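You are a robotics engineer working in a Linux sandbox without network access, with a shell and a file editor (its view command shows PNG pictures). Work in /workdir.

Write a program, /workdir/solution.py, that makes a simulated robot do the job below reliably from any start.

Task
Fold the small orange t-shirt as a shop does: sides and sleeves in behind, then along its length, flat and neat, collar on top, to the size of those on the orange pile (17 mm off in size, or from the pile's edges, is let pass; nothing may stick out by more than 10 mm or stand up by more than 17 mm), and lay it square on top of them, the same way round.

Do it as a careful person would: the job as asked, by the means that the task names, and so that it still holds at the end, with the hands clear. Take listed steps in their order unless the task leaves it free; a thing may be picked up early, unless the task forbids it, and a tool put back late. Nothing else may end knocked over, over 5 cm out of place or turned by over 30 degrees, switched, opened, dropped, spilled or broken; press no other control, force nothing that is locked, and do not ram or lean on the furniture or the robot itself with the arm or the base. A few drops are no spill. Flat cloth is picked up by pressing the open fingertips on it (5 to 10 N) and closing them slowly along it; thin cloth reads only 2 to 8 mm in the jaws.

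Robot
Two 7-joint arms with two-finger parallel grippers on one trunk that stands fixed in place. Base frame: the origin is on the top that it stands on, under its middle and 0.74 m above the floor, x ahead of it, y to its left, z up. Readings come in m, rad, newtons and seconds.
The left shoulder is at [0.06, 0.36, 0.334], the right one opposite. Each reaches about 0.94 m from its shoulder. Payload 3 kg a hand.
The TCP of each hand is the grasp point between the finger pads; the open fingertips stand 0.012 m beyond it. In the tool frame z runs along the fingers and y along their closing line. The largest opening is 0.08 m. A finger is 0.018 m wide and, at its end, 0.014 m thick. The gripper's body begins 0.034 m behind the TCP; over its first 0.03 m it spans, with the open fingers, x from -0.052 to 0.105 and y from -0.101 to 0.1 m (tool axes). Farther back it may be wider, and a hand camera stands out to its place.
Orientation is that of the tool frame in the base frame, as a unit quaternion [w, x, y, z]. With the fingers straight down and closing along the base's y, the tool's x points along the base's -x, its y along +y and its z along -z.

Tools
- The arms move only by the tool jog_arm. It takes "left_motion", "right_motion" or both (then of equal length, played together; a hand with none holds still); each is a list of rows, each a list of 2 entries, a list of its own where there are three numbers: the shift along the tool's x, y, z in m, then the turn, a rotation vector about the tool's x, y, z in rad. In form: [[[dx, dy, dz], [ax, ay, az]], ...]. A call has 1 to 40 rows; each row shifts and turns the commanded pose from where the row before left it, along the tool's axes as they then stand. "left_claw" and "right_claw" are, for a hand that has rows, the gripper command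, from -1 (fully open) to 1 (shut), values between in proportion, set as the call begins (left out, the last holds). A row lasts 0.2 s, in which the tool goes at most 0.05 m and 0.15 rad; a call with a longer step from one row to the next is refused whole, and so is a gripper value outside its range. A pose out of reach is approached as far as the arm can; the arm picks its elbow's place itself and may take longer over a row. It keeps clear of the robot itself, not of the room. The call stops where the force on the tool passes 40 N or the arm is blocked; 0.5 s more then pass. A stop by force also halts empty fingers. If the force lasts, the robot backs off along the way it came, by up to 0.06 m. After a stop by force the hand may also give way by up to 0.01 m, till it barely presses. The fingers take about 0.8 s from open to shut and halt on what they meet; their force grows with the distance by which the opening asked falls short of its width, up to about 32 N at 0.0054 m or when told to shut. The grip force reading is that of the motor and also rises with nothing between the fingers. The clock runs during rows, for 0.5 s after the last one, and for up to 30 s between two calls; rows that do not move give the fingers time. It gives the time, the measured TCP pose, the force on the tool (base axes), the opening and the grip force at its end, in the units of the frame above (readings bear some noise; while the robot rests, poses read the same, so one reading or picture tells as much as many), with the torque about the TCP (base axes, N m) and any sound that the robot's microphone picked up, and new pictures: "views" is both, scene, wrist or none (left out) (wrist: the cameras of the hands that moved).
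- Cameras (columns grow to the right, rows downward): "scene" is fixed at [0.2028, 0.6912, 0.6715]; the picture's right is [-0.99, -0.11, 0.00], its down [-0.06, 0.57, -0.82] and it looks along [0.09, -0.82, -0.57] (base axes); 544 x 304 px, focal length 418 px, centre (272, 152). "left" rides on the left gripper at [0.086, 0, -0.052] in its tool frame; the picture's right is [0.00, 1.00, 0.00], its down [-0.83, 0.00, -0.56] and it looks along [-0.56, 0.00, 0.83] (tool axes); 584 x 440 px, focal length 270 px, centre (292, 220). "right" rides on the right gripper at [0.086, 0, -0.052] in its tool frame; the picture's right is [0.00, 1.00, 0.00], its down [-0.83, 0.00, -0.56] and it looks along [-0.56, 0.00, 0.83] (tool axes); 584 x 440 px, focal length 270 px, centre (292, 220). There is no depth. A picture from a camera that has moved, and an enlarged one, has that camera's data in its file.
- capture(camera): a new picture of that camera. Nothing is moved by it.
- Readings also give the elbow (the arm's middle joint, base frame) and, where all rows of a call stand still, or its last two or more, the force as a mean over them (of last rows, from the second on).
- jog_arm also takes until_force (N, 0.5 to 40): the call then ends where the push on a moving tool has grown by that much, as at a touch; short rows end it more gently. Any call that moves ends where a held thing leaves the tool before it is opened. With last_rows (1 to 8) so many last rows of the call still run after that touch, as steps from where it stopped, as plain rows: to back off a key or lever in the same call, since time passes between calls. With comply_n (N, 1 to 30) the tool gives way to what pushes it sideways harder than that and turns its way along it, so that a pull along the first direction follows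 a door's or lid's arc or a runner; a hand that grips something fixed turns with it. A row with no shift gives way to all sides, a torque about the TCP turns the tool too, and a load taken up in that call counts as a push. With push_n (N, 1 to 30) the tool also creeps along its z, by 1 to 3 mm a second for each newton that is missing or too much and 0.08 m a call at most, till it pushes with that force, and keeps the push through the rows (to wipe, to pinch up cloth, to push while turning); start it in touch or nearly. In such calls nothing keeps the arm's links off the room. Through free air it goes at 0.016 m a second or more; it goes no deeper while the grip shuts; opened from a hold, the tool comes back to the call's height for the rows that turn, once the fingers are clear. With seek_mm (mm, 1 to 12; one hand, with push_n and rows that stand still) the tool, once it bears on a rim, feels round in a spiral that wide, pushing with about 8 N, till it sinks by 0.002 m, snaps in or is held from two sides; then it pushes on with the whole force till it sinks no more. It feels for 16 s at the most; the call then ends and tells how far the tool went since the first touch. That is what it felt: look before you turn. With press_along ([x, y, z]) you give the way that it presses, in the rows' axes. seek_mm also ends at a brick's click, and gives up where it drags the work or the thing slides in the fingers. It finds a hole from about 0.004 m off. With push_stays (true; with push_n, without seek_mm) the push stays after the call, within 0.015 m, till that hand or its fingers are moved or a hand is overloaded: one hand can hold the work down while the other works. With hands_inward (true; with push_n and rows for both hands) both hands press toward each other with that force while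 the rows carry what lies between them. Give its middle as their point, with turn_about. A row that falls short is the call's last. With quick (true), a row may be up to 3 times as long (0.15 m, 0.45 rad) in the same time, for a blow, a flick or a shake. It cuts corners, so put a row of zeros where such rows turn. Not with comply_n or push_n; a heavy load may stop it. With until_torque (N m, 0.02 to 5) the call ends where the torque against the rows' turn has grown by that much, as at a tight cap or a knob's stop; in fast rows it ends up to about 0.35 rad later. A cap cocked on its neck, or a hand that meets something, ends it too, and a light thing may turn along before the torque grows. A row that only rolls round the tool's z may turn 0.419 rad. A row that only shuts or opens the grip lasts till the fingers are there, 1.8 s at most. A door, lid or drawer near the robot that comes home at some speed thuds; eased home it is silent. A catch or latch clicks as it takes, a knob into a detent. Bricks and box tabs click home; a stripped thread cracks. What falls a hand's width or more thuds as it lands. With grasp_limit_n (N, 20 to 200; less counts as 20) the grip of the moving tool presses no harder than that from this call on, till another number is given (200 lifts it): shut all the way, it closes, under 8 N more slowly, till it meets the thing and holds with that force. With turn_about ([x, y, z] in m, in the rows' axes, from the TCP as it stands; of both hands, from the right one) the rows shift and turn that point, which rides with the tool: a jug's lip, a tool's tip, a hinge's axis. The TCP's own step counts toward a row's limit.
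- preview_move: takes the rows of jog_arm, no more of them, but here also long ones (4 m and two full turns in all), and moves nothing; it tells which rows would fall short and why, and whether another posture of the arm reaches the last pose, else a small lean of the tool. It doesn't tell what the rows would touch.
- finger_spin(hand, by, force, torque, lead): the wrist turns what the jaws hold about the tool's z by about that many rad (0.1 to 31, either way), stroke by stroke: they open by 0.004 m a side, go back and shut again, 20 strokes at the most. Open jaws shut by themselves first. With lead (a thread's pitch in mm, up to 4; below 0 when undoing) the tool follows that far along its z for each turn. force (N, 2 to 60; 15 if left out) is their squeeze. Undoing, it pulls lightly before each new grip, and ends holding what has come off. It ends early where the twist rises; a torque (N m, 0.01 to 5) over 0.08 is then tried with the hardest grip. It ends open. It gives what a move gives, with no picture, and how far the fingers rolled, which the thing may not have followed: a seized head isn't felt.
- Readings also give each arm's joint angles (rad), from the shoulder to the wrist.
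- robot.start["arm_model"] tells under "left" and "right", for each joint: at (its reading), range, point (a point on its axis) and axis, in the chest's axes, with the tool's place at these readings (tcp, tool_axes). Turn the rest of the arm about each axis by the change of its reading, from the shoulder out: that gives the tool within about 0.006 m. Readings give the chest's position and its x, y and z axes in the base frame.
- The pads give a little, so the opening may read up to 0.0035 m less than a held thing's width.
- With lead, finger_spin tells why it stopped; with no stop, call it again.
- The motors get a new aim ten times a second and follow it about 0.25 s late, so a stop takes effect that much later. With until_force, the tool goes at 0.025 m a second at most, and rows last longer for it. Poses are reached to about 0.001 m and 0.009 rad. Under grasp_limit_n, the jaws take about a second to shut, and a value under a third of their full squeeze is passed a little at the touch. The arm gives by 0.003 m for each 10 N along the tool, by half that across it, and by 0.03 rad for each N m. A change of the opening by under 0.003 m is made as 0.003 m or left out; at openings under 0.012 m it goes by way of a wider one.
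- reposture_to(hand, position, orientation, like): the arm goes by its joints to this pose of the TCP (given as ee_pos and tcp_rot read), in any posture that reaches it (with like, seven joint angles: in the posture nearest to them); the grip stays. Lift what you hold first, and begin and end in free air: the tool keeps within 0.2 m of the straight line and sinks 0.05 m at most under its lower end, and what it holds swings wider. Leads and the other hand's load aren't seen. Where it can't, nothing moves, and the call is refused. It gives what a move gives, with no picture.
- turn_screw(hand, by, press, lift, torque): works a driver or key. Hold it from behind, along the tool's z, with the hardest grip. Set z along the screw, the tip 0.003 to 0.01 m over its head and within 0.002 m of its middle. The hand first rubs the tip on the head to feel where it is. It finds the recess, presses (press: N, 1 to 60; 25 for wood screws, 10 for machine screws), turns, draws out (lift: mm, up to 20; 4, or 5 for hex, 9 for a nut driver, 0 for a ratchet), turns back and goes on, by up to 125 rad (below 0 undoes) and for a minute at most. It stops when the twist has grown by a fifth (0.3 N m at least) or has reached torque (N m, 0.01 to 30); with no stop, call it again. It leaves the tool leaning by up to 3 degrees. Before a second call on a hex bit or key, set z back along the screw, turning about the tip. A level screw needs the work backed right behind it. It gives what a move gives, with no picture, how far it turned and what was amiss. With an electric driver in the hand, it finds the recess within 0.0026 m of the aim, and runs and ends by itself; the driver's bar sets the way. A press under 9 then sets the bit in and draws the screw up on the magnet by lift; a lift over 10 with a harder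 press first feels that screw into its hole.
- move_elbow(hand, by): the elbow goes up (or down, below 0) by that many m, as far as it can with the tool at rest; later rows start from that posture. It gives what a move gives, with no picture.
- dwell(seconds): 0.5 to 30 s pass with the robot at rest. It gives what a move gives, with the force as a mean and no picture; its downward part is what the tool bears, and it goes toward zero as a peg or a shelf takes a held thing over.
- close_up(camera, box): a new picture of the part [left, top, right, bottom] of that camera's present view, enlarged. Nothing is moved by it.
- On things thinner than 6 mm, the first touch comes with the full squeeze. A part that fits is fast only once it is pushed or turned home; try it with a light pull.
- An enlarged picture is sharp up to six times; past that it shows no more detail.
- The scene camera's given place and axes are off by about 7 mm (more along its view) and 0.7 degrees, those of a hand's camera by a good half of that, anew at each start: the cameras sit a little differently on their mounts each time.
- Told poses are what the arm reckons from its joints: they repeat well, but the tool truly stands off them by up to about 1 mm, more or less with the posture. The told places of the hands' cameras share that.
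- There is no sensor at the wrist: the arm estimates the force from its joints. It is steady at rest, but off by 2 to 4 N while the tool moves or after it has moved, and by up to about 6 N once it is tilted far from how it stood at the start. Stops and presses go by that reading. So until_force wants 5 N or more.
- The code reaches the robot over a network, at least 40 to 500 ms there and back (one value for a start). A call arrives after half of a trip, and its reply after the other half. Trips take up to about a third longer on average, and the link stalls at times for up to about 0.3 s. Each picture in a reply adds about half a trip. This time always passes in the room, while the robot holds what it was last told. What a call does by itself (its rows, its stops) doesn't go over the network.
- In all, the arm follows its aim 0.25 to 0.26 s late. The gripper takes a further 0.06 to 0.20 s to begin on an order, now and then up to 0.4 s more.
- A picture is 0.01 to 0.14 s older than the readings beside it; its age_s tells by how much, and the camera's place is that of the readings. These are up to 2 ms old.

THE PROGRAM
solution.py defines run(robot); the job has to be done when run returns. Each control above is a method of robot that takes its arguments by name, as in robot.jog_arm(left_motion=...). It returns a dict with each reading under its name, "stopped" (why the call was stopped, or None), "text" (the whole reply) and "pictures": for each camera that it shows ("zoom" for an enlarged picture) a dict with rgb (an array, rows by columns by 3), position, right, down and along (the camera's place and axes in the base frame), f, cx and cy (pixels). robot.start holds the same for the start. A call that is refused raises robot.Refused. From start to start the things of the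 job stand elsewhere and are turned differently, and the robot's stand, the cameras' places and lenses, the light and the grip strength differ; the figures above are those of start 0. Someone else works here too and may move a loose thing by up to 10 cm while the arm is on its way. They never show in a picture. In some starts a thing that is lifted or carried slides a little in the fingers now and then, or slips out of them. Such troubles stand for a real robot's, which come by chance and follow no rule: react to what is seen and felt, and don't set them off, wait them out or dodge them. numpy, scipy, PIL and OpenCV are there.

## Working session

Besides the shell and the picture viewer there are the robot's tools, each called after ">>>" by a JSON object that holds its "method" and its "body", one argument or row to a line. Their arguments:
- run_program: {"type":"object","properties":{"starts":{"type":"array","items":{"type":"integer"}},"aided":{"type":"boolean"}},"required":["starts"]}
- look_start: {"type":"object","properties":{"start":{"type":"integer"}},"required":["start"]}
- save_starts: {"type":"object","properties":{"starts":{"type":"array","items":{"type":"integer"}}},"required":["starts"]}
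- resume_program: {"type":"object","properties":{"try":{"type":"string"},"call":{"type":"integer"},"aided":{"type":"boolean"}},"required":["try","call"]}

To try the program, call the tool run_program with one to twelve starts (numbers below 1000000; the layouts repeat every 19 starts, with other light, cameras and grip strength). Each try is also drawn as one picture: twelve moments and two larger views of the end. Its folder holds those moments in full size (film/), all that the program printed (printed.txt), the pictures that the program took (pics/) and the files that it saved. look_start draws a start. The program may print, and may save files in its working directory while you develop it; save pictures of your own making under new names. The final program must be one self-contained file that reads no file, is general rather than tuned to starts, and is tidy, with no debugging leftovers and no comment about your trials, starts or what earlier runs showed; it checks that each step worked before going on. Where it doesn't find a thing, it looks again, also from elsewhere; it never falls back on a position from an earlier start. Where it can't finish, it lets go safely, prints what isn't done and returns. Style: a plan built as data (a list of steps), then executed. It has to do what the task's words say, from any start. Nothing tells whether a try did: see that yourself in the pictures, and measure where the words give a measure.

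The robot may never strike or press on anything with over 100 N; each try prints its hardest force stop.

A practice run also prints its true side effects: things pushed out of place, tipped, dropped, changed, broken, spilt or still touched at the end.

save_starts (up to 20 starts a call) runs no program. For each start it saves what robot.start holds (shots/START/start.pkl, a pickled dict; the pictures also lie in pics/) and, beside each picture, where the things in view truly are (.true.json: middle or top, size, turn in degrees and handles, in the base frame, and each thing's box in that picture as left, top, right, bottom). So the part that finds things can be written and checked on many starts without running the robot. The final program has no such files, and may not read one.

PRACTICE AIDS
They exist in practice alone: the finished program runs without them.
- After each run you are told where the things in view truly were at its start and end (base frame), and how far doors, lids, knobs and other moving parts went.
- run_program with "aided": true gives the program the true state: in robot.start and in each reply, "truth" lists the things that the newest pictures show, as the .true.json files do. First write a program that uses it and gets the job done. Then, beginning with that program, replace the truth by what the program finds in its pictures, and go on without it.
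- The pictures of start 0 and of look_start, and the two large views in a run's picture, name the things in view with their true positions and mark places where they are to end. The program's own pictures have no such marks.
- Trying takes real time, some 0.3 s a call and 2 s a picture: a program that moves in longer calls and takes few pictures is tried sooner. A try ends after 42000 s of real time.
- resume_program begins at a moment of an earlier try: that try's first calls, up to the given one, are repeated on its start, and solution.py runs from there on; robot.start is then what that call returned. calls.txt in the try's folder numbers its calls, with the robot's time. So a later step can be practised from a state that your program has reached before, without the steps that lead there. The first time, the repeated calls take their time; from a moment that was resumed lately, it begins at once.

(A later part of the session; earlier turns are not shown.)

```bash
cd /workdir && sed -n 520,720p src/c_job.py
```

```text
def fetch_board(job):
    """Bring the pile to where both hands reach it, as near its own place as may be."""
    for _ in range(3):
        frame = job.see_pile().frame
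        goal = np.clip(frame.origin[0] - job.pushed * frame.across[0], *PILE_X)
        if abs(frame.origin[0] - goal) < 0.02:
            return
        push_board(job, (goal - frame.origin[0]) / frame.across[0])
    raise Setback("the pile did not come within reach")


def take_fold(job):
    """Pinch the fold near both its ends."""
    rig, frame = job.rig, see_packet(job, 0).turned(180)
    opening = FOLD_BITE + 0.012
    rig.approach(abreast(frame, 0, 0.14, HALF_GRIP + 0.03, 7))
    rig.pinch(abreast(frame, opening / 2 - FOLD_BITE, 0.006, HALF_GRIP, 7), opening, force=9, enough=0.0042)
    job.packet = frame.turned(180)


def lay_on_pile(job):
    """Hang the shirt by its fold and sweep it onto the pile, collar first, so that it turns face up."""
    rig, frame, pile = job.rig, job.packet.turned(180), job.pile.frame
    end = FOLD_BITE + 0.003 - job.pile.length / 2
    lift = [(0.025, 0.07), (0.06, 0.14), (0.11, 0.21), (0.13, 0.26)]
    sweep = [(0.216, 0.263), (0.173, 0.239), (0.111, 0.2), (0.058, 0.152), (0.02, 0.114), (0.0, 0.09)]
    rig.follow([abreast(frame, -back, z, HALF_GRIP) for back, z in lift]
               + [abreast(Frame(frame.at(-0.1, 0.07), frame.angle), 0, 0.3, HALF_GRIP, lean=4),
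                  abreast(pile, end + sweep[0][0], 0.305, HALF_GRIP, lean=11)], step=0.035, rest=4)
    job.on_pile, job.tidyings = True, 0
    rig.follow([abreast(pile, end + ahead, z, HALF_GRIP, lean=11) for ahead, z in sweep], step=0.02)
    rig.release({hand: -(FOLD_BITE + 0.007) * pile.along for hand in HANDS}, opening=0.034)
    rig.shift({RIGHT: [point(-0.15, -0.1)]})
    job.park(RIGHT)


def see_laid(job):
    frame = job.pile.frame
    return find_laid([job.rig.look(LEFT, frame.at(0, 0.045 * side), 0.26, 0.36, frame.angle - 90) for side in (-1, 1)], job.pile)


def tuck_in(job, side, along):
    """Push what sticks out at one side of the pile in with the flanks of the fingers."""
    rig, frame = job.rig, job.pile.frame
    hand, other = (LEFT, RIGHT)[::side]
    out = side * frame.across
    end = frame.at(np.clip(along, -0.07, 0.07), side * (job.pile.width / 2 + 0.009), PILE_TOP + 0.002)
    job.park(other)
    rig.travel(hand, end + 0.045 * out + 0.1 * UP, facing(bearing(-out)))
    rig.move({hand: [(end + 0.045 * out, None)]}, opening=0.03)
    rig.move({hand: [(end, None)]}, step=0.01)
    rig.shift({hand: [0.02 * out, 0.02 * out + 0.12 * UP]})
    rig.shift({hand: [0 * UP]}, opening=0.08)
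    job.park(RIGHT)


def pat_down(job, summit):
    """Press what stands up flat with the fingertips."""
    rig = job.rig
    rig.travel(LEFT, summit + 0.1 * UP, facing(job.pile.frame.angle - 180))
    rig.move({LEFT: [(summit + 0.02 * UP, None)]}, opening=0.014)
    rig.press([LEFT], 6)
    rig.shift({LEFT: [0.12 * UP]}, step=0.02)
    rig.shift({LEFT: [0 * UP]}, opening=0.08)


def take_off(job):
    """Lift the shirt off the pile again with the right hand."""
    rig, place = job.rig, job.pile.frame.at(0.07, -0.06, 0.075)
    rotation = facing(bearing(place - rig.shoulder(RIGHT)))
    job.park(LEFT)
    rig.travel(RIGHT, place + 0.1 * UP, rotation)
    rig.pinch({RIGHT: (place, rotation)})
    rig.move({RIGHT: [(level(place, 0.3), rotation), (level(place - point(0.1, 0), 0.55), rotation)]})
    job.on_pile, job.by_cuff, job.drawings = False, False, 0


def check_pile(job):
    """Compare the shirt with the pile under it and tidy it; where that won't do, it is to be folded anew."""
    if not job.on_pile:
        return pick_up
    laid = see_laid(job)
    overhangs = np.array([laid.ends, [overhang for _, overhang in laid.sides]])
    job.neat = laid.face_up and -0.017 < overhangs.min() and overhangs.max() < 0.013 and np.abs(overhangs.sum(1)).max() < 0.017
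    bulges = [(side, along) for side, (along, overhang) in zip((-1, 1), laid.sides) if overhang > 0.008]
    if laid.face_up and job.tidyings < 2 and (bulges or laid.summit[2] > HIGHEST):
        job.tidyings += 1
        for side, along in bulges:
            tuck_in(job, side, along)
        if not bulges:
            pat_down(job, laid.summit)
        return check_pile
    if not job.neat and job.rig.now["time_s"] < PATIENCE - 600:
        take_off(job)
        return hang_up


def return_board(job):
    for _ in range(3):
        if abs(job.pushed) < 0.038:
            break
        job.see_pile()
        push_board(job, -job.pushed)
    if abs(job.pushed) > 0.045:
        raise Setback("the board is not back in its place")
    job.park(LEFT)


PLAN = [
    Step("find the mat and the pile", survey, survey),
    Step("align the hands' cameras", align_cameras, align_cameras),
    Step("bring the shirt within reach", bring_into_reach, bring_into_reach),
    Step("pick it up by a sleeve", pick_up, bring_into_reach),
    Step("hang it up", hang_up, pick_up),
    Step("slide the pile out of the way", make_room, pick_up),
    Step("find its lowest corner", see_hanging, pick_up),
    Step("draw the shirt out", draw_out, pick_up),
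    Step("take the corner of its hem", take_hem_corner, pick_up),
    Step("lay it down doubled", lay_doubled, pick_up),
    Step("take the other sleeve", take_other_sleeve, pick_up),
    Step("lay it flat and fold one side in", lay_flat, pick_up),
    Step("take it by the hem and the shoulder", take_shoulder, pick_up),
    Step("lay it face down with that side folded in", lay_folded, pick_up),
    Step("take the other side", take_free_side, pick_up),
    Step("fold the other side in", fold_second_side, pick_up),
    Step("fold it along its length", fold_hem_up, pick_up),
    Step("turn the folded shirt", turn_packet, pick_up),
    Step("bring the pile within reach", fetch_board, fetch_board),
    Step("take the folded shirt by its fold", take_fold, pick_up),
    Step("lay it on the pile", lay_on_pile, check_pile),
    Step("check that it lies square", check_pile, check_pile),
    Step("slide the pile back", return_board, return_board),
]


def withdraw(job, hand):
    """Open a hand, raise it and take it out of the way, as far as each of these can be done."""
    rig = job.rig
    rig.holding.discard(hand)
    with suppress(Setback):
        rig.reopen([hand], max(rig.now[hand + "_grip_width"], 0.036))
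    with suppress(Setback):
        rig.shift({hand: [max(0.2 - rig.position(hand)[2], 0) * UP]})
    with suppress(Setback):
        rig.shift({hand: [0 * UP]}, opening=0.08)
    with suppress(Setback):
        job.park(hand)


def let_go(job):
    """Put down whatever is held in the middle of the table and take the hands away."""
    rig = job.rig
    spots = {LEFT: point(0.42, -0.1, 0.05), RIGHT: point(0.13, -0.26, 0.05)}
    for hand in HANDS:
        if hand not in rig.holding:
            withdraw(job, hand)
    held = sorted(rig.holding)
    if held:
        job.on_pile = False
        try:
            rig.move({hand: [(level(spots[hand], max(rig.position(hand)[2], 0.2)), None), (spots[hand], None)]
                      for hand in held})
        except Setback:
            with suppress(Setback):
                rig.approach({hand: (level(spots[hand], 0.12), facing(0)) for hand in sorted(rig.holding)})
        with suppress(Setback):
            rig.release({hand: 0 * UP for hand in held}, opening=0.05)
    for hand in held:
        withdraw(job, hand)


def give_up(job, steps):
    let_go(job)
    try:
        return_board(job)
        steps = [step for step in steps if step.action is not return_board]
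    except Setback:
        let_go(job)
    print("Not done:", "; ".join(step.name for step in steps))


def run(robot):
    job = Job(robot)
    actions = [step.action for step in PLAN]
    index, misses, setbacks = 0, 0, 0
    while index < len(PLAN):
        step = PLAN[index]
        try:
            back_to, misses = step.action(job), 0
        except Setback as setback:
            print(f"Could not {step.name}: {setback}.")
            back_to, misses, setbacks = step.action, misses + 1, setbacks + 1
            if misses == MOST_MISSES or not isinstance(setback, Miss):
                let_go(job)
                back_to, misses = step.again_from, 0
            if setbacks > MOST_SETBACKS or job.rig.now["time_s"] > PATIENCE:
                return give_up(job, PLAN[index:])
        index = index + 1 if back_to is None else actions.index(back_to)
    print("The shirt lies folded on the pile." if job.neat else "Not done: the shirt does not lie square on the pile.")
```

```bash
cd /workdir && cat src/b_vision.py; cat src/z_hook.py src/t_batch.py src/t_b.py src/t_p.py; cat src/mk.sh dev/res.py dev/sm.sh dev/ex.sh
```

```text
# ---------------------------------------------------------------- seeing

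GRID = 0.002                 # of the top views
PILE_TOP = 0.048
PILE_RIM = 0.032             # height of the pile's outline
LAID_RIM = 0.060             # ... and of that of a shirt on it
CUFF = 0.089                 # length of a sleeve's end

Pile = namedtuple("Pile", "frame length width picture")  # frame: its middle, toward the collars
Edge = namedtuple("Edge", "offset slope wobble")         # a straight side in a frame
Cuff = namedtuple("Cuff", "tip way side")                # its edge runs to the left (1) or right (-1) of `way`
Laid = namedtuple("Laid", "ends sides summit face_up")   # overhangs, those of the sides with their places along


def disc(radius):
    size = 2 * int(round(radius / GRID)) + 1
    return cv2.getStructuringElement(cv2.MORPH_ELLIPSE, (size, size))


def opened(mask, radius):
    return cv2.morphologyEx(mask.astype(np.uint8), cv2.MORPH_OPEN, disc(radius)) > 0


def closed(mask, radius):
    return cv2.morphologyEx(mask.astype(np.uint8), cv2.MORPH_CLOSE, disc(radius),
                            borderType=cv2.BORDER_CONSTANT, borderValue=0) > 0


def patches(mask, least_area):
    """The connected parts of a mask, the largest first."""
    labels, _ = ndimage.label(mask)
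    areas = np.bincount(labels.ravel())[1:] * GRID ** 2
    return [labels == index + 1 for index in np.argsort(-areas) if areas[index] >= least_area]


class Picture:
    """A camera picture with its camera's place in the table frame."""

    def __init__(self, data, axes):
        self.rgb = cv2.GaussianBlur(data["rgb"], (0, 0), 0.7)
        self.focal, self.centre = data["f"], np.array([data["cx"], data["cy"]])
        self.position = axes.T @ np.array(data["position"])
        self.basis = axes.T @ np.array([data["right"], data["down"], data["along"]]).T

    def pixels(self, points):
        seen = (points - self.position) @ self.basis
        return self.centre + self.focal * seen[..., :2] / np.maximum(seen[..., 2:], 1e-3)


class View:
    """A picture redrawn on a grid of points in space, with its colours sorted."""

    def __init__(self, picture, points):
        self.picture, self.points = picture, points
        pixels = (picture.pixels(points) - 0.5).astype(np.float32)
        self.rgb = cv2.remap(picture.rgb, pixels[..., 0], pixels[..., 1], cv2.INTER_LINEAR)
        self.seen = np.all((pixels >= 0) & (pixels <= np.array(picture.rgb.shape[1::-1]) - 1), -1)
        red, green, blue = np.moveaxis(self.rgb.astype(np.float32) + 3, -1, 0)
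        self.blueness = (blue - red) / (blue + red)
        least_red = np.where(red > 250, 0.1, 0.19)   # overexposed orange turns yellow
        self.orange = self.seen & ((red - green) / (red + green) > least_red) & (self.blueness < -0.34)
        self.lightness = green + blue

    def print_share(self, part):
        """How much of a part of the shirt shows its print."""
        return (self.blueness[part] > -0.25).mean()

    def cloth(self):
        """Orange cloth with its print, without specks."""
        return opened(ndimage.binary_fill_holes(self.orange), 0.004)


class TopView(View):
    """The table from above, to scale at a given height."""

    def __init__(self, picture, z):
        x, y = np.meshgrid(np.arange(-0.15, 1.0, GRID), np.arange(-0.65, 0.2, GRID), indexing="ij")
        super().__init__(picture, np.stack([x, y, np.full_like(x, z)], -1))
        self.z = z

    def shows(self, place, radius):
        return self.seen[np.linalg.norm(self.points[..., :2] - place[:2], axis=-1) < radius].all()

    def hidden_by(self, pile):
        """Where the pile appears in this view."""
        camera, mask = self.picture.position, np.zeros(self.seen.shape, np.uint8)
        corners = np.array([pile.frame.at(a * (pile.length / 2 + 0.012), b * (pile.width / 2 + 0.012), z)
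                            for a in (-1, 1) for b in (-1, 1) for z in (0.006, PILE_TOP)])
        shown = camera + (corners - camera) * (self.z - camera[2]) / (corners[:, 2:] - camera[2])
        cells = ((shown - self.points[0, 0])[:, 1::-1] / GRID).astype(np.int32)
        return cv2.fillConvexPoly(mask, cv2.convexHull(cells), 1) > 0


class Shape:
    """The outline of the shirt in a top view."""

    def __init__(self, view, mask):
        self.view, self.mask = view, mask
        self.points = view.points[mask][:, :2]
        self.middle = level(self.points.mean(0))

    def tip(self, direction, allowed=None):
        """The outermost point toward a direction, and the way that the cloth points there."""
        points = self.points if allowed is None else self.points[allowed]
        reach = points @ direction[:2]
        tip = points[reach > reach.max() - 0.003].mean(0)
        around = self.points[np.linalg.norm(self.points - tip, axis=1) < 0.05]
        return level(tip), heading(bearing(tip - around.mean(0)))

    def angle_at(self, corner):
        """The angle that the cloth fills around a corner."""
        return 360 * (np.linalg.norm(self.points - corner[:2], axis=1) < 0.05).sum() * GRID ** 2 / (np.pi * 0.05 ** 2)

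    def outline(self):
        """Points of the outline at even steps of GRID, counterclockwise."""
        contours = cv2.findContours(self.mask.astype(np.uint8), cv2.RETR_EXTERNAL, cv2.CHAIN_APPROX_NONE)[0]
        columns, rows = max(contours, key=len)[:, 0].T
        points = ndimage.gaussian_filter1d(self.view.points[rows, columns, :2], 1, axis=0, mode="wrap")
        run = np.cumsum(np.linalg.norm(points - np.roll(points, 1, 0), axis=1))
        return np.column_stack([np.interp(np.arange(0, run[-1], GRID), run, values, period=run[-1]) for values in points.T])

    def round_from(self, corner, distance):
        """The point of the outline a distance on from a corner."""
        outline = self.outline()
        index = np.linalg.norm(outline - corner[:2], axis=1).argmin() + int(round(distance / GRID))
        return level(outline[index % len(outline)])

    def cuffs(self):
        """Sleeve ends, the clearest first: straight edges of a cuff's length between square corners.

        Each is given by its upper corner, which has less cloth around it, and the way that this points.
        """
        outline, found = self.outline(), []
        for first in range(len(outline)):
            for count in range(40, 55, 2):
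                run = outline[np.arange(first - 8, first + count + 9) % len(outline)]
                edge = run[8:-8]
                before, along, after = bearing(edge[0] - run[0]), bearing(edge[-1] - edge[0]), bearing(run[-1] - edge[-1])
                turns = wrap(along - before), wrap(after - along)
                if min(turns) > 40:
                    bow = np.abs((edge - edge[0]) @ heading(along + 90)[:2]).max()
                    square = np.minimum(turns, 75).sum() - 2 * max(max(turns) - 95, 0)
                    misfit = 8000 * bow + 2000 * max(abs(span(edge[-1] - edge[0]) - CUFF) - 0.005, 0)
                    found.append((square - misfit, edge[0], edge[-1], along))
        cuffs = []
        for _, begin, end, along in sorted((cuff for cuff in found if cuff[0] > 100), key=lambda cuff: -cuff[0]):
            around = [np.linalg.norm(self.points - corner, axis=1) for corner in (begin, end)]
            upper = int((around[1] < 0.06).sum() < (around[0] < 0.06).sum())
            way = heading(along + (-135, -45)[upper])
            tip = self.tip(way, around[upper] < 0.015)[0]
            whole = self.view.shows(begin, 0.012) and self.view.shows(end, 0.012)
            if whole and all(span(tip - other) > 0.11 for other, _, _ in cuffs):
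                cuffs.append(Cuff(tip, way, 1 - 2 * upper))
        return cuffs

    def edge(self, frame, side, low, high):
        """The left (-1) or right (1) side between two distances along a frame."""
        along, across = frame.local(self.points)
        stations = np.arange(low, high, 0.005)
        slices = [across[np.abs(along - station) < 0.0025] for station in stations]
        if min(len(part) for part in slices) == 0:
            raise Setback("the shirt does not lie where it should")
        outermost = np.array([side * (side * part).max() for part in slices])
        slope, offset = theilslopes(outermost, stations, method="joint")[:2]
        return Edge(offset, slope, np.abs(outermost - offset - slope * stations).max())

    def ends(self, frame, half_width):
        """Where the cloth begins and ends along a frame, within a band around its axis."""
        along, across = frame.local(self.points)
        slices = [along[np.abs(across - station) < 0.0025]
                  for station in np.arange(-half_width, half_width, 0.005)]
        if min(len(part) for part in slices) == 0:
            raise Setback("the shirt does not lie where it should")
        return (np.percentile([part.min() for part in slices], 35),
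                np.percentile([part.max() for part in slices], 85))


def shift_between(first, second):
    """By how much the table appears shifted in one picture against another from the same place."""
    views, margin = [TopView(picture, 0.006) for picture in (first, second)], 15
    shared = cv2.erode((views[0].seen & views[1].seen).astype(np.uint8), disc(0.04))
    inner = np.s_[margin:-margin, margin:-margin]
    before, after = (np.clip(view.blueness, -0.4, 0.2) for view in views)
    misfit = cv2.matchTemplate(after, before[inner], cv2.TM_SQDIFF, mask=shared[inner].astype(np.float32))
    return GRID * (np.array(np.unravel_index(misfit.argmin(), misfit.shape)) - margin)


def find_mat(picture):
    """The turn of the mat in the table frame, y of the table's open edge beside it, and x of its end."""
    view = TopView(picture, 0.0)
    lit = view.seen & (view.lightness > 30)
    blue = lit & (view.blueness > np.percentile(view.blueness[lit], 96) - 0.14)
    parts = patches(opened(blue, 0.008), 0.01)
    if not parts:
        raise Setback("the mat is not in view")
    points = view.points[np.any(parts, 0)][:, :2]
    angle = cv2.minAreaRect(points.astype(np.float32))[2]
    middle, rim = points[:, 0].mean(), points[:, 1].min()
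    band = np.abs(view.points[:, 0, 0] - middle) < 0.1
    beyond = (view.points[0, :, 1] < rim - 0.012) & (view.points[0, :, 1] > rim - 0.08)
    profile = np.median(view.blueness[band][:, beyond], 0)
    drop = ndimage.gaussian_filter1d(profile, 1.5, order=1)
    bare = patches(opened(view.seen & (np.abs(view.blueness - profile[-6:].mean()) < 0.07), 0.008), 0.01)
    if not bare:
        raise Setback("the table is not in view")
    end = np.percentile(view.points[bare[0]][:, 0], 99.7)
    return wrap(angle, 90), float(view.points[0, beyond, 1][np.argmax(drop)]), float(end)


def find_pile(picture, angle_before=None):
    """The folded shirts: an orange rectangle with white print near its fold, or None."""
    view = TopView(picture, PILE_RIM)
    cloth = ndimage.binary_fill_holes(closed(view.orange, 0.006))
    best, most = None, 0.002
    for core in patches(opened(cloth, 0.045), 0.015):
        mask = opened(cloth & (cv2.dilate(core.astype(np.uint8), disc(0.05)) > 0), 0.008)
        mask = max(patches(mask, 0.0), key=lambda part: (part & core).sum())
        centre, size, angle = cv2.minAreaRect(view.points[mask][:, :2].astype(np.float32))
        white = mask & ~view.orange & (view.lightness > 1.6 * np.median(view.lightness[mask]))
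        boxy = mask.sum() * GRID ** 2 > 0.76 * size[0] * size[1] and max(size) < 0.29
        if boxy and white.sum() * GRID ** 2 > most:
            frame = Frame(centre, angle if size[0] > size[1] else angle + 90)
            if frame.local(view.points[white])[0].mean() > 0:
                frame = frame.turned(180)
            if angle_before is not None:
                frame = Frame(centre, angle_before + wrap(angle - angle_before, 90))
            best, most = Pile(frame, max(size), min(size), picture), white.sum() * GRID ** 2
    return best


def find_shirt(picture, pile, near=None, z=0.006):
    """The loose shirt: the largest cloth beside the pile, or the one next to a place."""
    view = TopView(picture, z)
    cloth = view.cloth()
    if pile is not None:
        cloth &= ~view.hidden_by(pile)
    shapes = [Shape(view, part & cloth) for part in patches(closed(cloth, 0.018), 0.005)]
    shapes = [shape for shape in shapes if shape.middle[0] < 0.6 or pile is None]
    if not shapes:
        raise Setback("the shirt is not in view")
    if near is None:
        return shapes[0]
    return min(shapes, key=lambda shape: np.linalg.norm(shape.points - near[:2], axis=1).min())


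def find_lowest(pictures, hand):
    """The lowest point of the shirt that hangs from a place, by two level views of it."""
    sideways, z = np.meshgrid(np.arange(-0.16, 0.16, GRID), hand[2] - np.arange(0.24, 0.55, GRID), indexing="ij")
    normals, heights = [], []
    for picture in pictures:
        side = heading(bearing(hand - picture.position) + 90)
        view = View(picture, level(hand) + sideways[..., None] * side + z[..., None] * UP)
        parts = patches(opened(closed(view.orange, 0.004), 0.004), 0.002)
        if not parts:
            raise Setback("the shirt is not seen to hang from the hand")
        points = view.points[parts[0]]
        lowest = points[points[:, 2] < points[:, 2].min() + 0.006].mean(0)
        normals.append(heading(bearing(lowest - picture.position) + 90)[:2])
        heights.append(lowest[2])
    offsets = [normal @ picture.position[:2] for normal, picture in zip(normals, pictures)]
    return level(np.linalg.solve(normals, offsets), np.mean(heights))


def find_top(pictures, pile):
    """The inner part of the shirt on the pile, drawn at the heights where two pictures of it agree."""
    along, across = np.meshgrid(np.arange(-0.1, 0.1, GRID), np.arange(-0.084, 0.084, GRID), indexing="ij")
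    ground = pile.frame.at(along[..., None], across[..., None])
    levels, misfits = np.arange(PILE_TOP, 0.11, 0.001), []
    for z in levels:
        first, second = (np.log(View(picture, ground + z * UP).lightness) for picture in pictures)
        difference = first - second
        misfits.append(cv2.GaussianBlur(np.abs(difference - cv2.GaussianBlur(difference, (0, 0), 4)), (0, 0), 3))
    height = ndimage.grey_opening(ndimage.median_filter(levels[np.argmin(misfits, axis=0)], 7), 7)
    return View(pictures[0], (ground + height[..., None] * UP)[8:-8, 8:-8])


def find_laid(pictures, pile):
    """How the shirt lies on the pile, by pictures from above the pile's left and right side."""
    outlines = [np.array(pile.frame.local(find_shirt(picture, None, pile.frame.origin, LAID_RIM).points))
                for picture in pictures]
    ends = np.mean([(-along.min(), along.max()) for along, _ in outlines], 0) - pile.length / 2
    sides = [(along[side * across > (side * across).max() - 0.004].mean(), (side * across).max() - pile.width / 2)
             for side, (along, across) in zip((-1, 1), outlines)]
    top = find_top(pictures, pile)
    highest = ndimage.uniform_filter(top.points[..., 2], 7).argmax()
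    return Laid(ends, sides, top.points.reshape(-1, 3)[highest], top.print_share(top.seen) > 0.08)


# ================================================================ DEVELOPMENT HOOK
import pickle, time, traceback, builtins
np.set_printoptions(precision=3, suppress=True, linewidth=200)
DBG = dict(n=0, calls=0, step='', t0=time.time())
def log(*a):
    with open('log.txt', 'a') as f: builtins.print(*a, file=f)
def print(*a): log('PRINT', *a)
def _truth(rig):
    t = rig.now.get('truth') or []
    return t['things'] if isinstance(t, dict) else t
def _shirt(rig):
    for x in _truth(rig):
        if x['name'].startswith('small'):
            return 'open %.2f top %.3f corners %s' % (x['lies_open'], x['top_z'], str(np.array(x['own_corners'] + [x['neck']]) @ rig.axes).replace('\n', ''))
_call = Rig.call
def call(self, tool, **a):
    r = _call(self, tool, **a); DBG['calls'] += 1
    with open('poses.txt', 'a') as f: builtins.print(DBG['calls'], DBG['step'], tool, *[x for h in HANDS for x in (h[0].upper(), self.position(h), np.array(self.now[h + '_joint angles']).round(2), 'w', self.now[h + '_grip_width'], 'F', np.array(self.now[h + '_wrist_force']))], file=f)
    notes = [l for l in r['text'].split('\n') if 'out of reach' in l or 'stopped' in l]
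    if tool == 'move_elbow': log('   elbow', DBG['calls'], np.array(self.now[a['hand'] + '_joint angles']).round(2))
    if notes: log('   note', DBG['calls'], tool, notes)
    if tool == 'jog_arm' and ('push_n' in a and any(k.endswith('claw') for k in a) or 'until_force' in a):
        log('   touch', DBG['calls'], *[(h[0], self.position(h), self.now[h + '_grip_width'], self.now[h + '_wrist_force']) for h in HANDS if h + '_motion' in a], 'gap %.3f' % span(self.position(LEFT) - self.position(RIGHT)))
    if tool == 'close_up':
        DBG['n'] += 1; name = '%02d_%s' % (DBG['n'], DBG['step'])
        pickle.dump(dict(pic=r['pictures']['zoom'], truth=r.get('truth'), axes=self.axes, hands={h: self.position(h) for h in HANDS}), open(name + '.pkl', 'wb'))
        log('   pic', name, _shirt(self))
    return r
Rig.call = call
_stand = Rig.stand_on
def stand_on(self, grips, *a):
    _stand(self, grips, *a); log('   pinch', {h[0]: (p, round(wrap(yaw_of(R))), 'z%.4f' % self.position(h)[2]) for h, (p, R) in grips.items()})
Rig.stand_on = stand_on
_read_flat = read_flat
def read_flat(job, shirt):
    f = _read_flat(job, shirt); log('   flat', f.frame.origin, round(f.frame.angle, 1), f.hem_corner, f.sleeve_tip, 'len %.3f' % np.diff(shirt.ends(f.frame, 0.06))[0], 'seam', np.array(shirt.edge(f.frame, -1, 0.05, 0.18)), f.fault); return f
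_read_strip = read_strip
def read_strip(*a):
    f = _read_strip(*a); log('   strip', f[0].origin, round(f[0].angle, 1), np.array(f[1:])); return f
_find_laid = find_laid
def find_laid(pictures, pile):
    f = _find_laid(pictures, pile); log('   laid', f.ends, np.array(f.sides).ravel(), 'summit', np.array(pile.frame.local(f.summit)), f.summit[2].round(3), 'up', f.face_up, 'pile', pile.frame.origin, round(pile.frame.angle), np.array(pile[1:3])); return f
_find_lowest = find_lowest
def find_lowest(pictures, hand):
    f = _find_lowest(pictures, hand); log('   lowest', f - hand, round(bearing(f - hand))); return f
_see_corner = see_corner
def see_corner(job, hand, *a):
    f = _see_corner(job, hand, *a); log('   corner', f.tip, round(bearing(f.way)), 'angle', round(f.angle), 'cuff', f.is_cuff, 'span %.3f' % span(f.tip - job.rig.position(HANDS[hand == LEFT])), 'yaw', round(job.drawing_yaw)); return f
_shift_between = shift_between
def shift_between(*a):
    f = _shift_between(*a); log('   shift', f); return f
def snap(job, name, cam='scene', box=None):
    DBG['n'] += 1; rig = job.rig
    r = _call(rig, 'capture', camera=cam) if box is None else _call(rig, 'close_up', camera=cam, box=box); DBG['calls'] += 1
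    pickle.dump(dict(pic=next(iter(r['pictures'].values())), truth=r.get('truth'), axes=rig.axes), open('%02d_%s.pkl' % (DBG['n'], name), 'wb')); log('   snap', name, _shirt(rig))
def side_view(job):
    R = facing(20, 35); cam = level(job.pile.frame.origin, 0.16) - 0.27 * heading(20)
    try: job.park(LEFT); job.rig.travel(RIGHT, cam - R @ Rig.CAMERA, R); snap(job, 'side', RIGHT, [120, 90, 464, 350]); job.park(RIGHT)
    except Setback as e: log('   side view failed', e)
def _state(job):
    def enc(v):
        if isinstance(v, Picture): return None
        if isinstance(v, Frame): return ('Frame', v.origin.tolist(), v.angle)
        if isinstance(v, tuple) and hasattr(v, '_fields'): return (type(v).__name__,) + tuple(enc(x) for x in v)
        return v.tolist() if isinstance(v, (np.ndarray, np.generic)) else v
    return {**{k: enc(v) for k, v in vars(job).items() if k != 'rig'}, 'holding': sorted(job.rig.holding), 'cam': {h: e.tolist() for h, e in job.rig.camera_error.items()}}
def _wrap(fn):
    def go(job):
        DBG['step'] = fn.__name__; rig = job.rig
        if RESUME and not DBG.get('resumed'):
            if fn.__name__ != RESUME[1]: return None
            DBG['resumed'] = True; DBG['calls'] = RESUME[0]
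            def dec(v):
                if isinstance(v, tuple) and v[0] == 'Frame': return Frame(v[1], v[2])
                if isinstance(v, tuple): return globals()[v[0]](*(list(map(dec, v[1:])) + [None])[:len(globals()[v[0]]._fields)])
                return np.array(v) if isinstance(v, list) else v
            st = dict(RESUME[2]); rig.holding = set(st.pop('holding')); rig.camera_error.update({h: np.array(e) for h, e in st.pop('cam', {}).items()})
            for k, v in st.items(): setattr(job, k, dec(v))
        log('STEP', fn.__name__, 'call', DBG['calls'], 't=%.0f' % rig.now['time_s'], 'real %.0f' % (time.time() - DBG['t0']), *[(h[0], rig.now[h + '_grip_width']) for h in sorted(rig.holding)])
        with open('states.txt', 'a') as f: builtins.print(DBG['calls'], fn.__name__, _state(job), file=f)
        if fn.__name__ in STOP_AT or time.time() - DBG['t0'] > REAL_LIMIT or (rig.now['time_s'] > SIM_LIMIT and fn.__name__ in ('pick_up', 'hang_up', 'take_shoulder')): raise StopIteration
        if fn.__name__ == 'return_board' and job.packet is not None: side_view(job)
        return fn(job)
    go.__name__ = fn.__name__
    return go
STOP_AT, REAL_LIMIT, SIM_LIMIT, RESUME = (), 1e9, 1e9, None
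_W = {s.action: _wrap(s.action) for s in PLAN}
for _f, _g in _W.items(): globals()[_f.__name__] = _g
PLAN = [Step(s.name, _W[s.action], _W[s.again_from]) for s in PLAN]
_run = run
def run(robot):
    if RESUME: robot.start['arm_model'] = AM
    try: _run(robot)
    except StopIteration: log('STOPPED')
    except Exception: log(traceback.format_exc()); raise
    log('END real %.0f' % (time.time() - DBG['t0']))

_let_go = let_go
def let_go(job):
    snap(job, 'fail')
    if job.rig.now['time_s'] > 330: raise StopIteration
    _let_go(job)
def take_off(job):
    side_view(job); raise StopIteration
_see_laid = see_laid
def see_laid(job):
    if job.tidyings == 0:
        side_view(job)
        R = facing(-90, 40); cam = level(job.pile.frame.origin, 0.15) - 0.25 * heading(-90)
        try: job.rig.travel(LEFT, cam - R @ Rig.CAMERA, R); snap(job, 'end', LEFT, [120, 90, 464, 350])
        except Setback as e: log('   end view failed', e)
    return _see_laid(job)
SIM_LIMIT = 380

def let_go(job):
    snap(job, 'fail'); raise StopIteration
def tuck_in(job, *a): raise StopIteration
pat_down = tuck_in
_follow = Rig.follow
class J: pass
def follow(rig, stations, **o):
    J.rig = rig; r = _follow(rig, stations, **o)
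    if DBG['step'] == 'lay_on_pile' and o.get('rest'):
        for h in HANDS: snap(J, 'held' + h[0], h, [150, 40, 434, 300])
    return r
Rig.follow = follow

def _check(job):
    rig, F = job.rig, job.pile.frame
    def press(al, ac, force, opening, yaw=-180):
        p = F.at(al, ac, 0.095)
        rig.travel(LEFT, p + 0.05 * UP, facing(F.angle + yaw))
        rig.move({LEFT: [(p + 0.01 * UP, None), (p - 0.012 * UP, None)]}, opening=opening, step=0.015)
        rig.press([LEFT], force, rows=7); z = rig.position(LEFT)[2]
        rig.shift({LEFT: [0.07 * UP]}, step=0.02)
        snap(job, 'pat', LEFT, [200, 150, 380, 290]); log('   pat', al, ac, force, opening, 'z %.3f' % z)
    press(0.014, 0.045, 7, 0.014); press(0.01, 0.068, 7, 0.04, -90); press(-0.05, 0.055, 7, 0.04, -90); press(-0.07, 0.01, 7, 0.04)
    rig.shift({LEFT: [0 * UP]}, opening=0.08); job.tidyings = 1; see_laid(job); side_view(job)
    raise StopIteration
_check.__name__ = 'check_pile'
PLAN = [s._replace(action=_wrap(_check)) if s.action.__name__ == 'check_pile' else s for s in PLAN]
#!/bin/bash
cd /workdir/src; cat a_core.py b_vision.py c_job.py "$@" > ../solution.py
"usage: res.py run_dir call [stop_step ...]  -> dev build that resumes at that call"
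import sys,os,subprocess
d,call=sys.argv[1],sys.argv[2]
line=[l for l in open(f'/workdir/runs/{d}/states.txt') if l.split()[0]==call.split(':')[0] and (':' not in call or l.split()[1]==call.split(':')[1])][-1]
n,step,state=line.strip().split(' ',2)
state=state.replace('np.float64','float').replace('np.float32','float')
open('/tmp/res_tail.py','w').write('\n'+open('/workdir/dev/am.py').read()+f'\nRESUME=({n},{step!r},{state})\nSTOP_AT={tuple(sys.argv[3:])!r}\n')
subprocess.run(['/workdir/src/mk.sh','z_hook.py',*os.environ.get('X','').split(),'/tmp/res_tail.py']); print(n,step)
#!/bin/bash
for d in /workdir/runs/$1_start*; do echo "## ${d##*start}"; grep -h "PRINT\|flat \|strip\|lowest\|STOPPED\|laid\|STEP lay_on\|snap side\|END\|force on\|Error" $d/log.txt | sed 's/  */ /g; s/corners.*//; s/pile \[.*//; s/\[ /[/g; s/ \]/]/g; s/flat \[[^]]*\]/flat/; s/strip \[[^]]*\]/strip/' | awk '!(/^ flat/ && p ~ /^ flat/ && $NF==q && 0){print} {p=$0;q=$NF}' | cut -c1-${2:-170}; done
cd /workdir; date; r=$(ls runs | tail -1); grep "touch\|strip\|laid\|PRINT\|Error\|note" runs/$r/log.txt | cut -c1-200; python3 dev/e26.py $r
```

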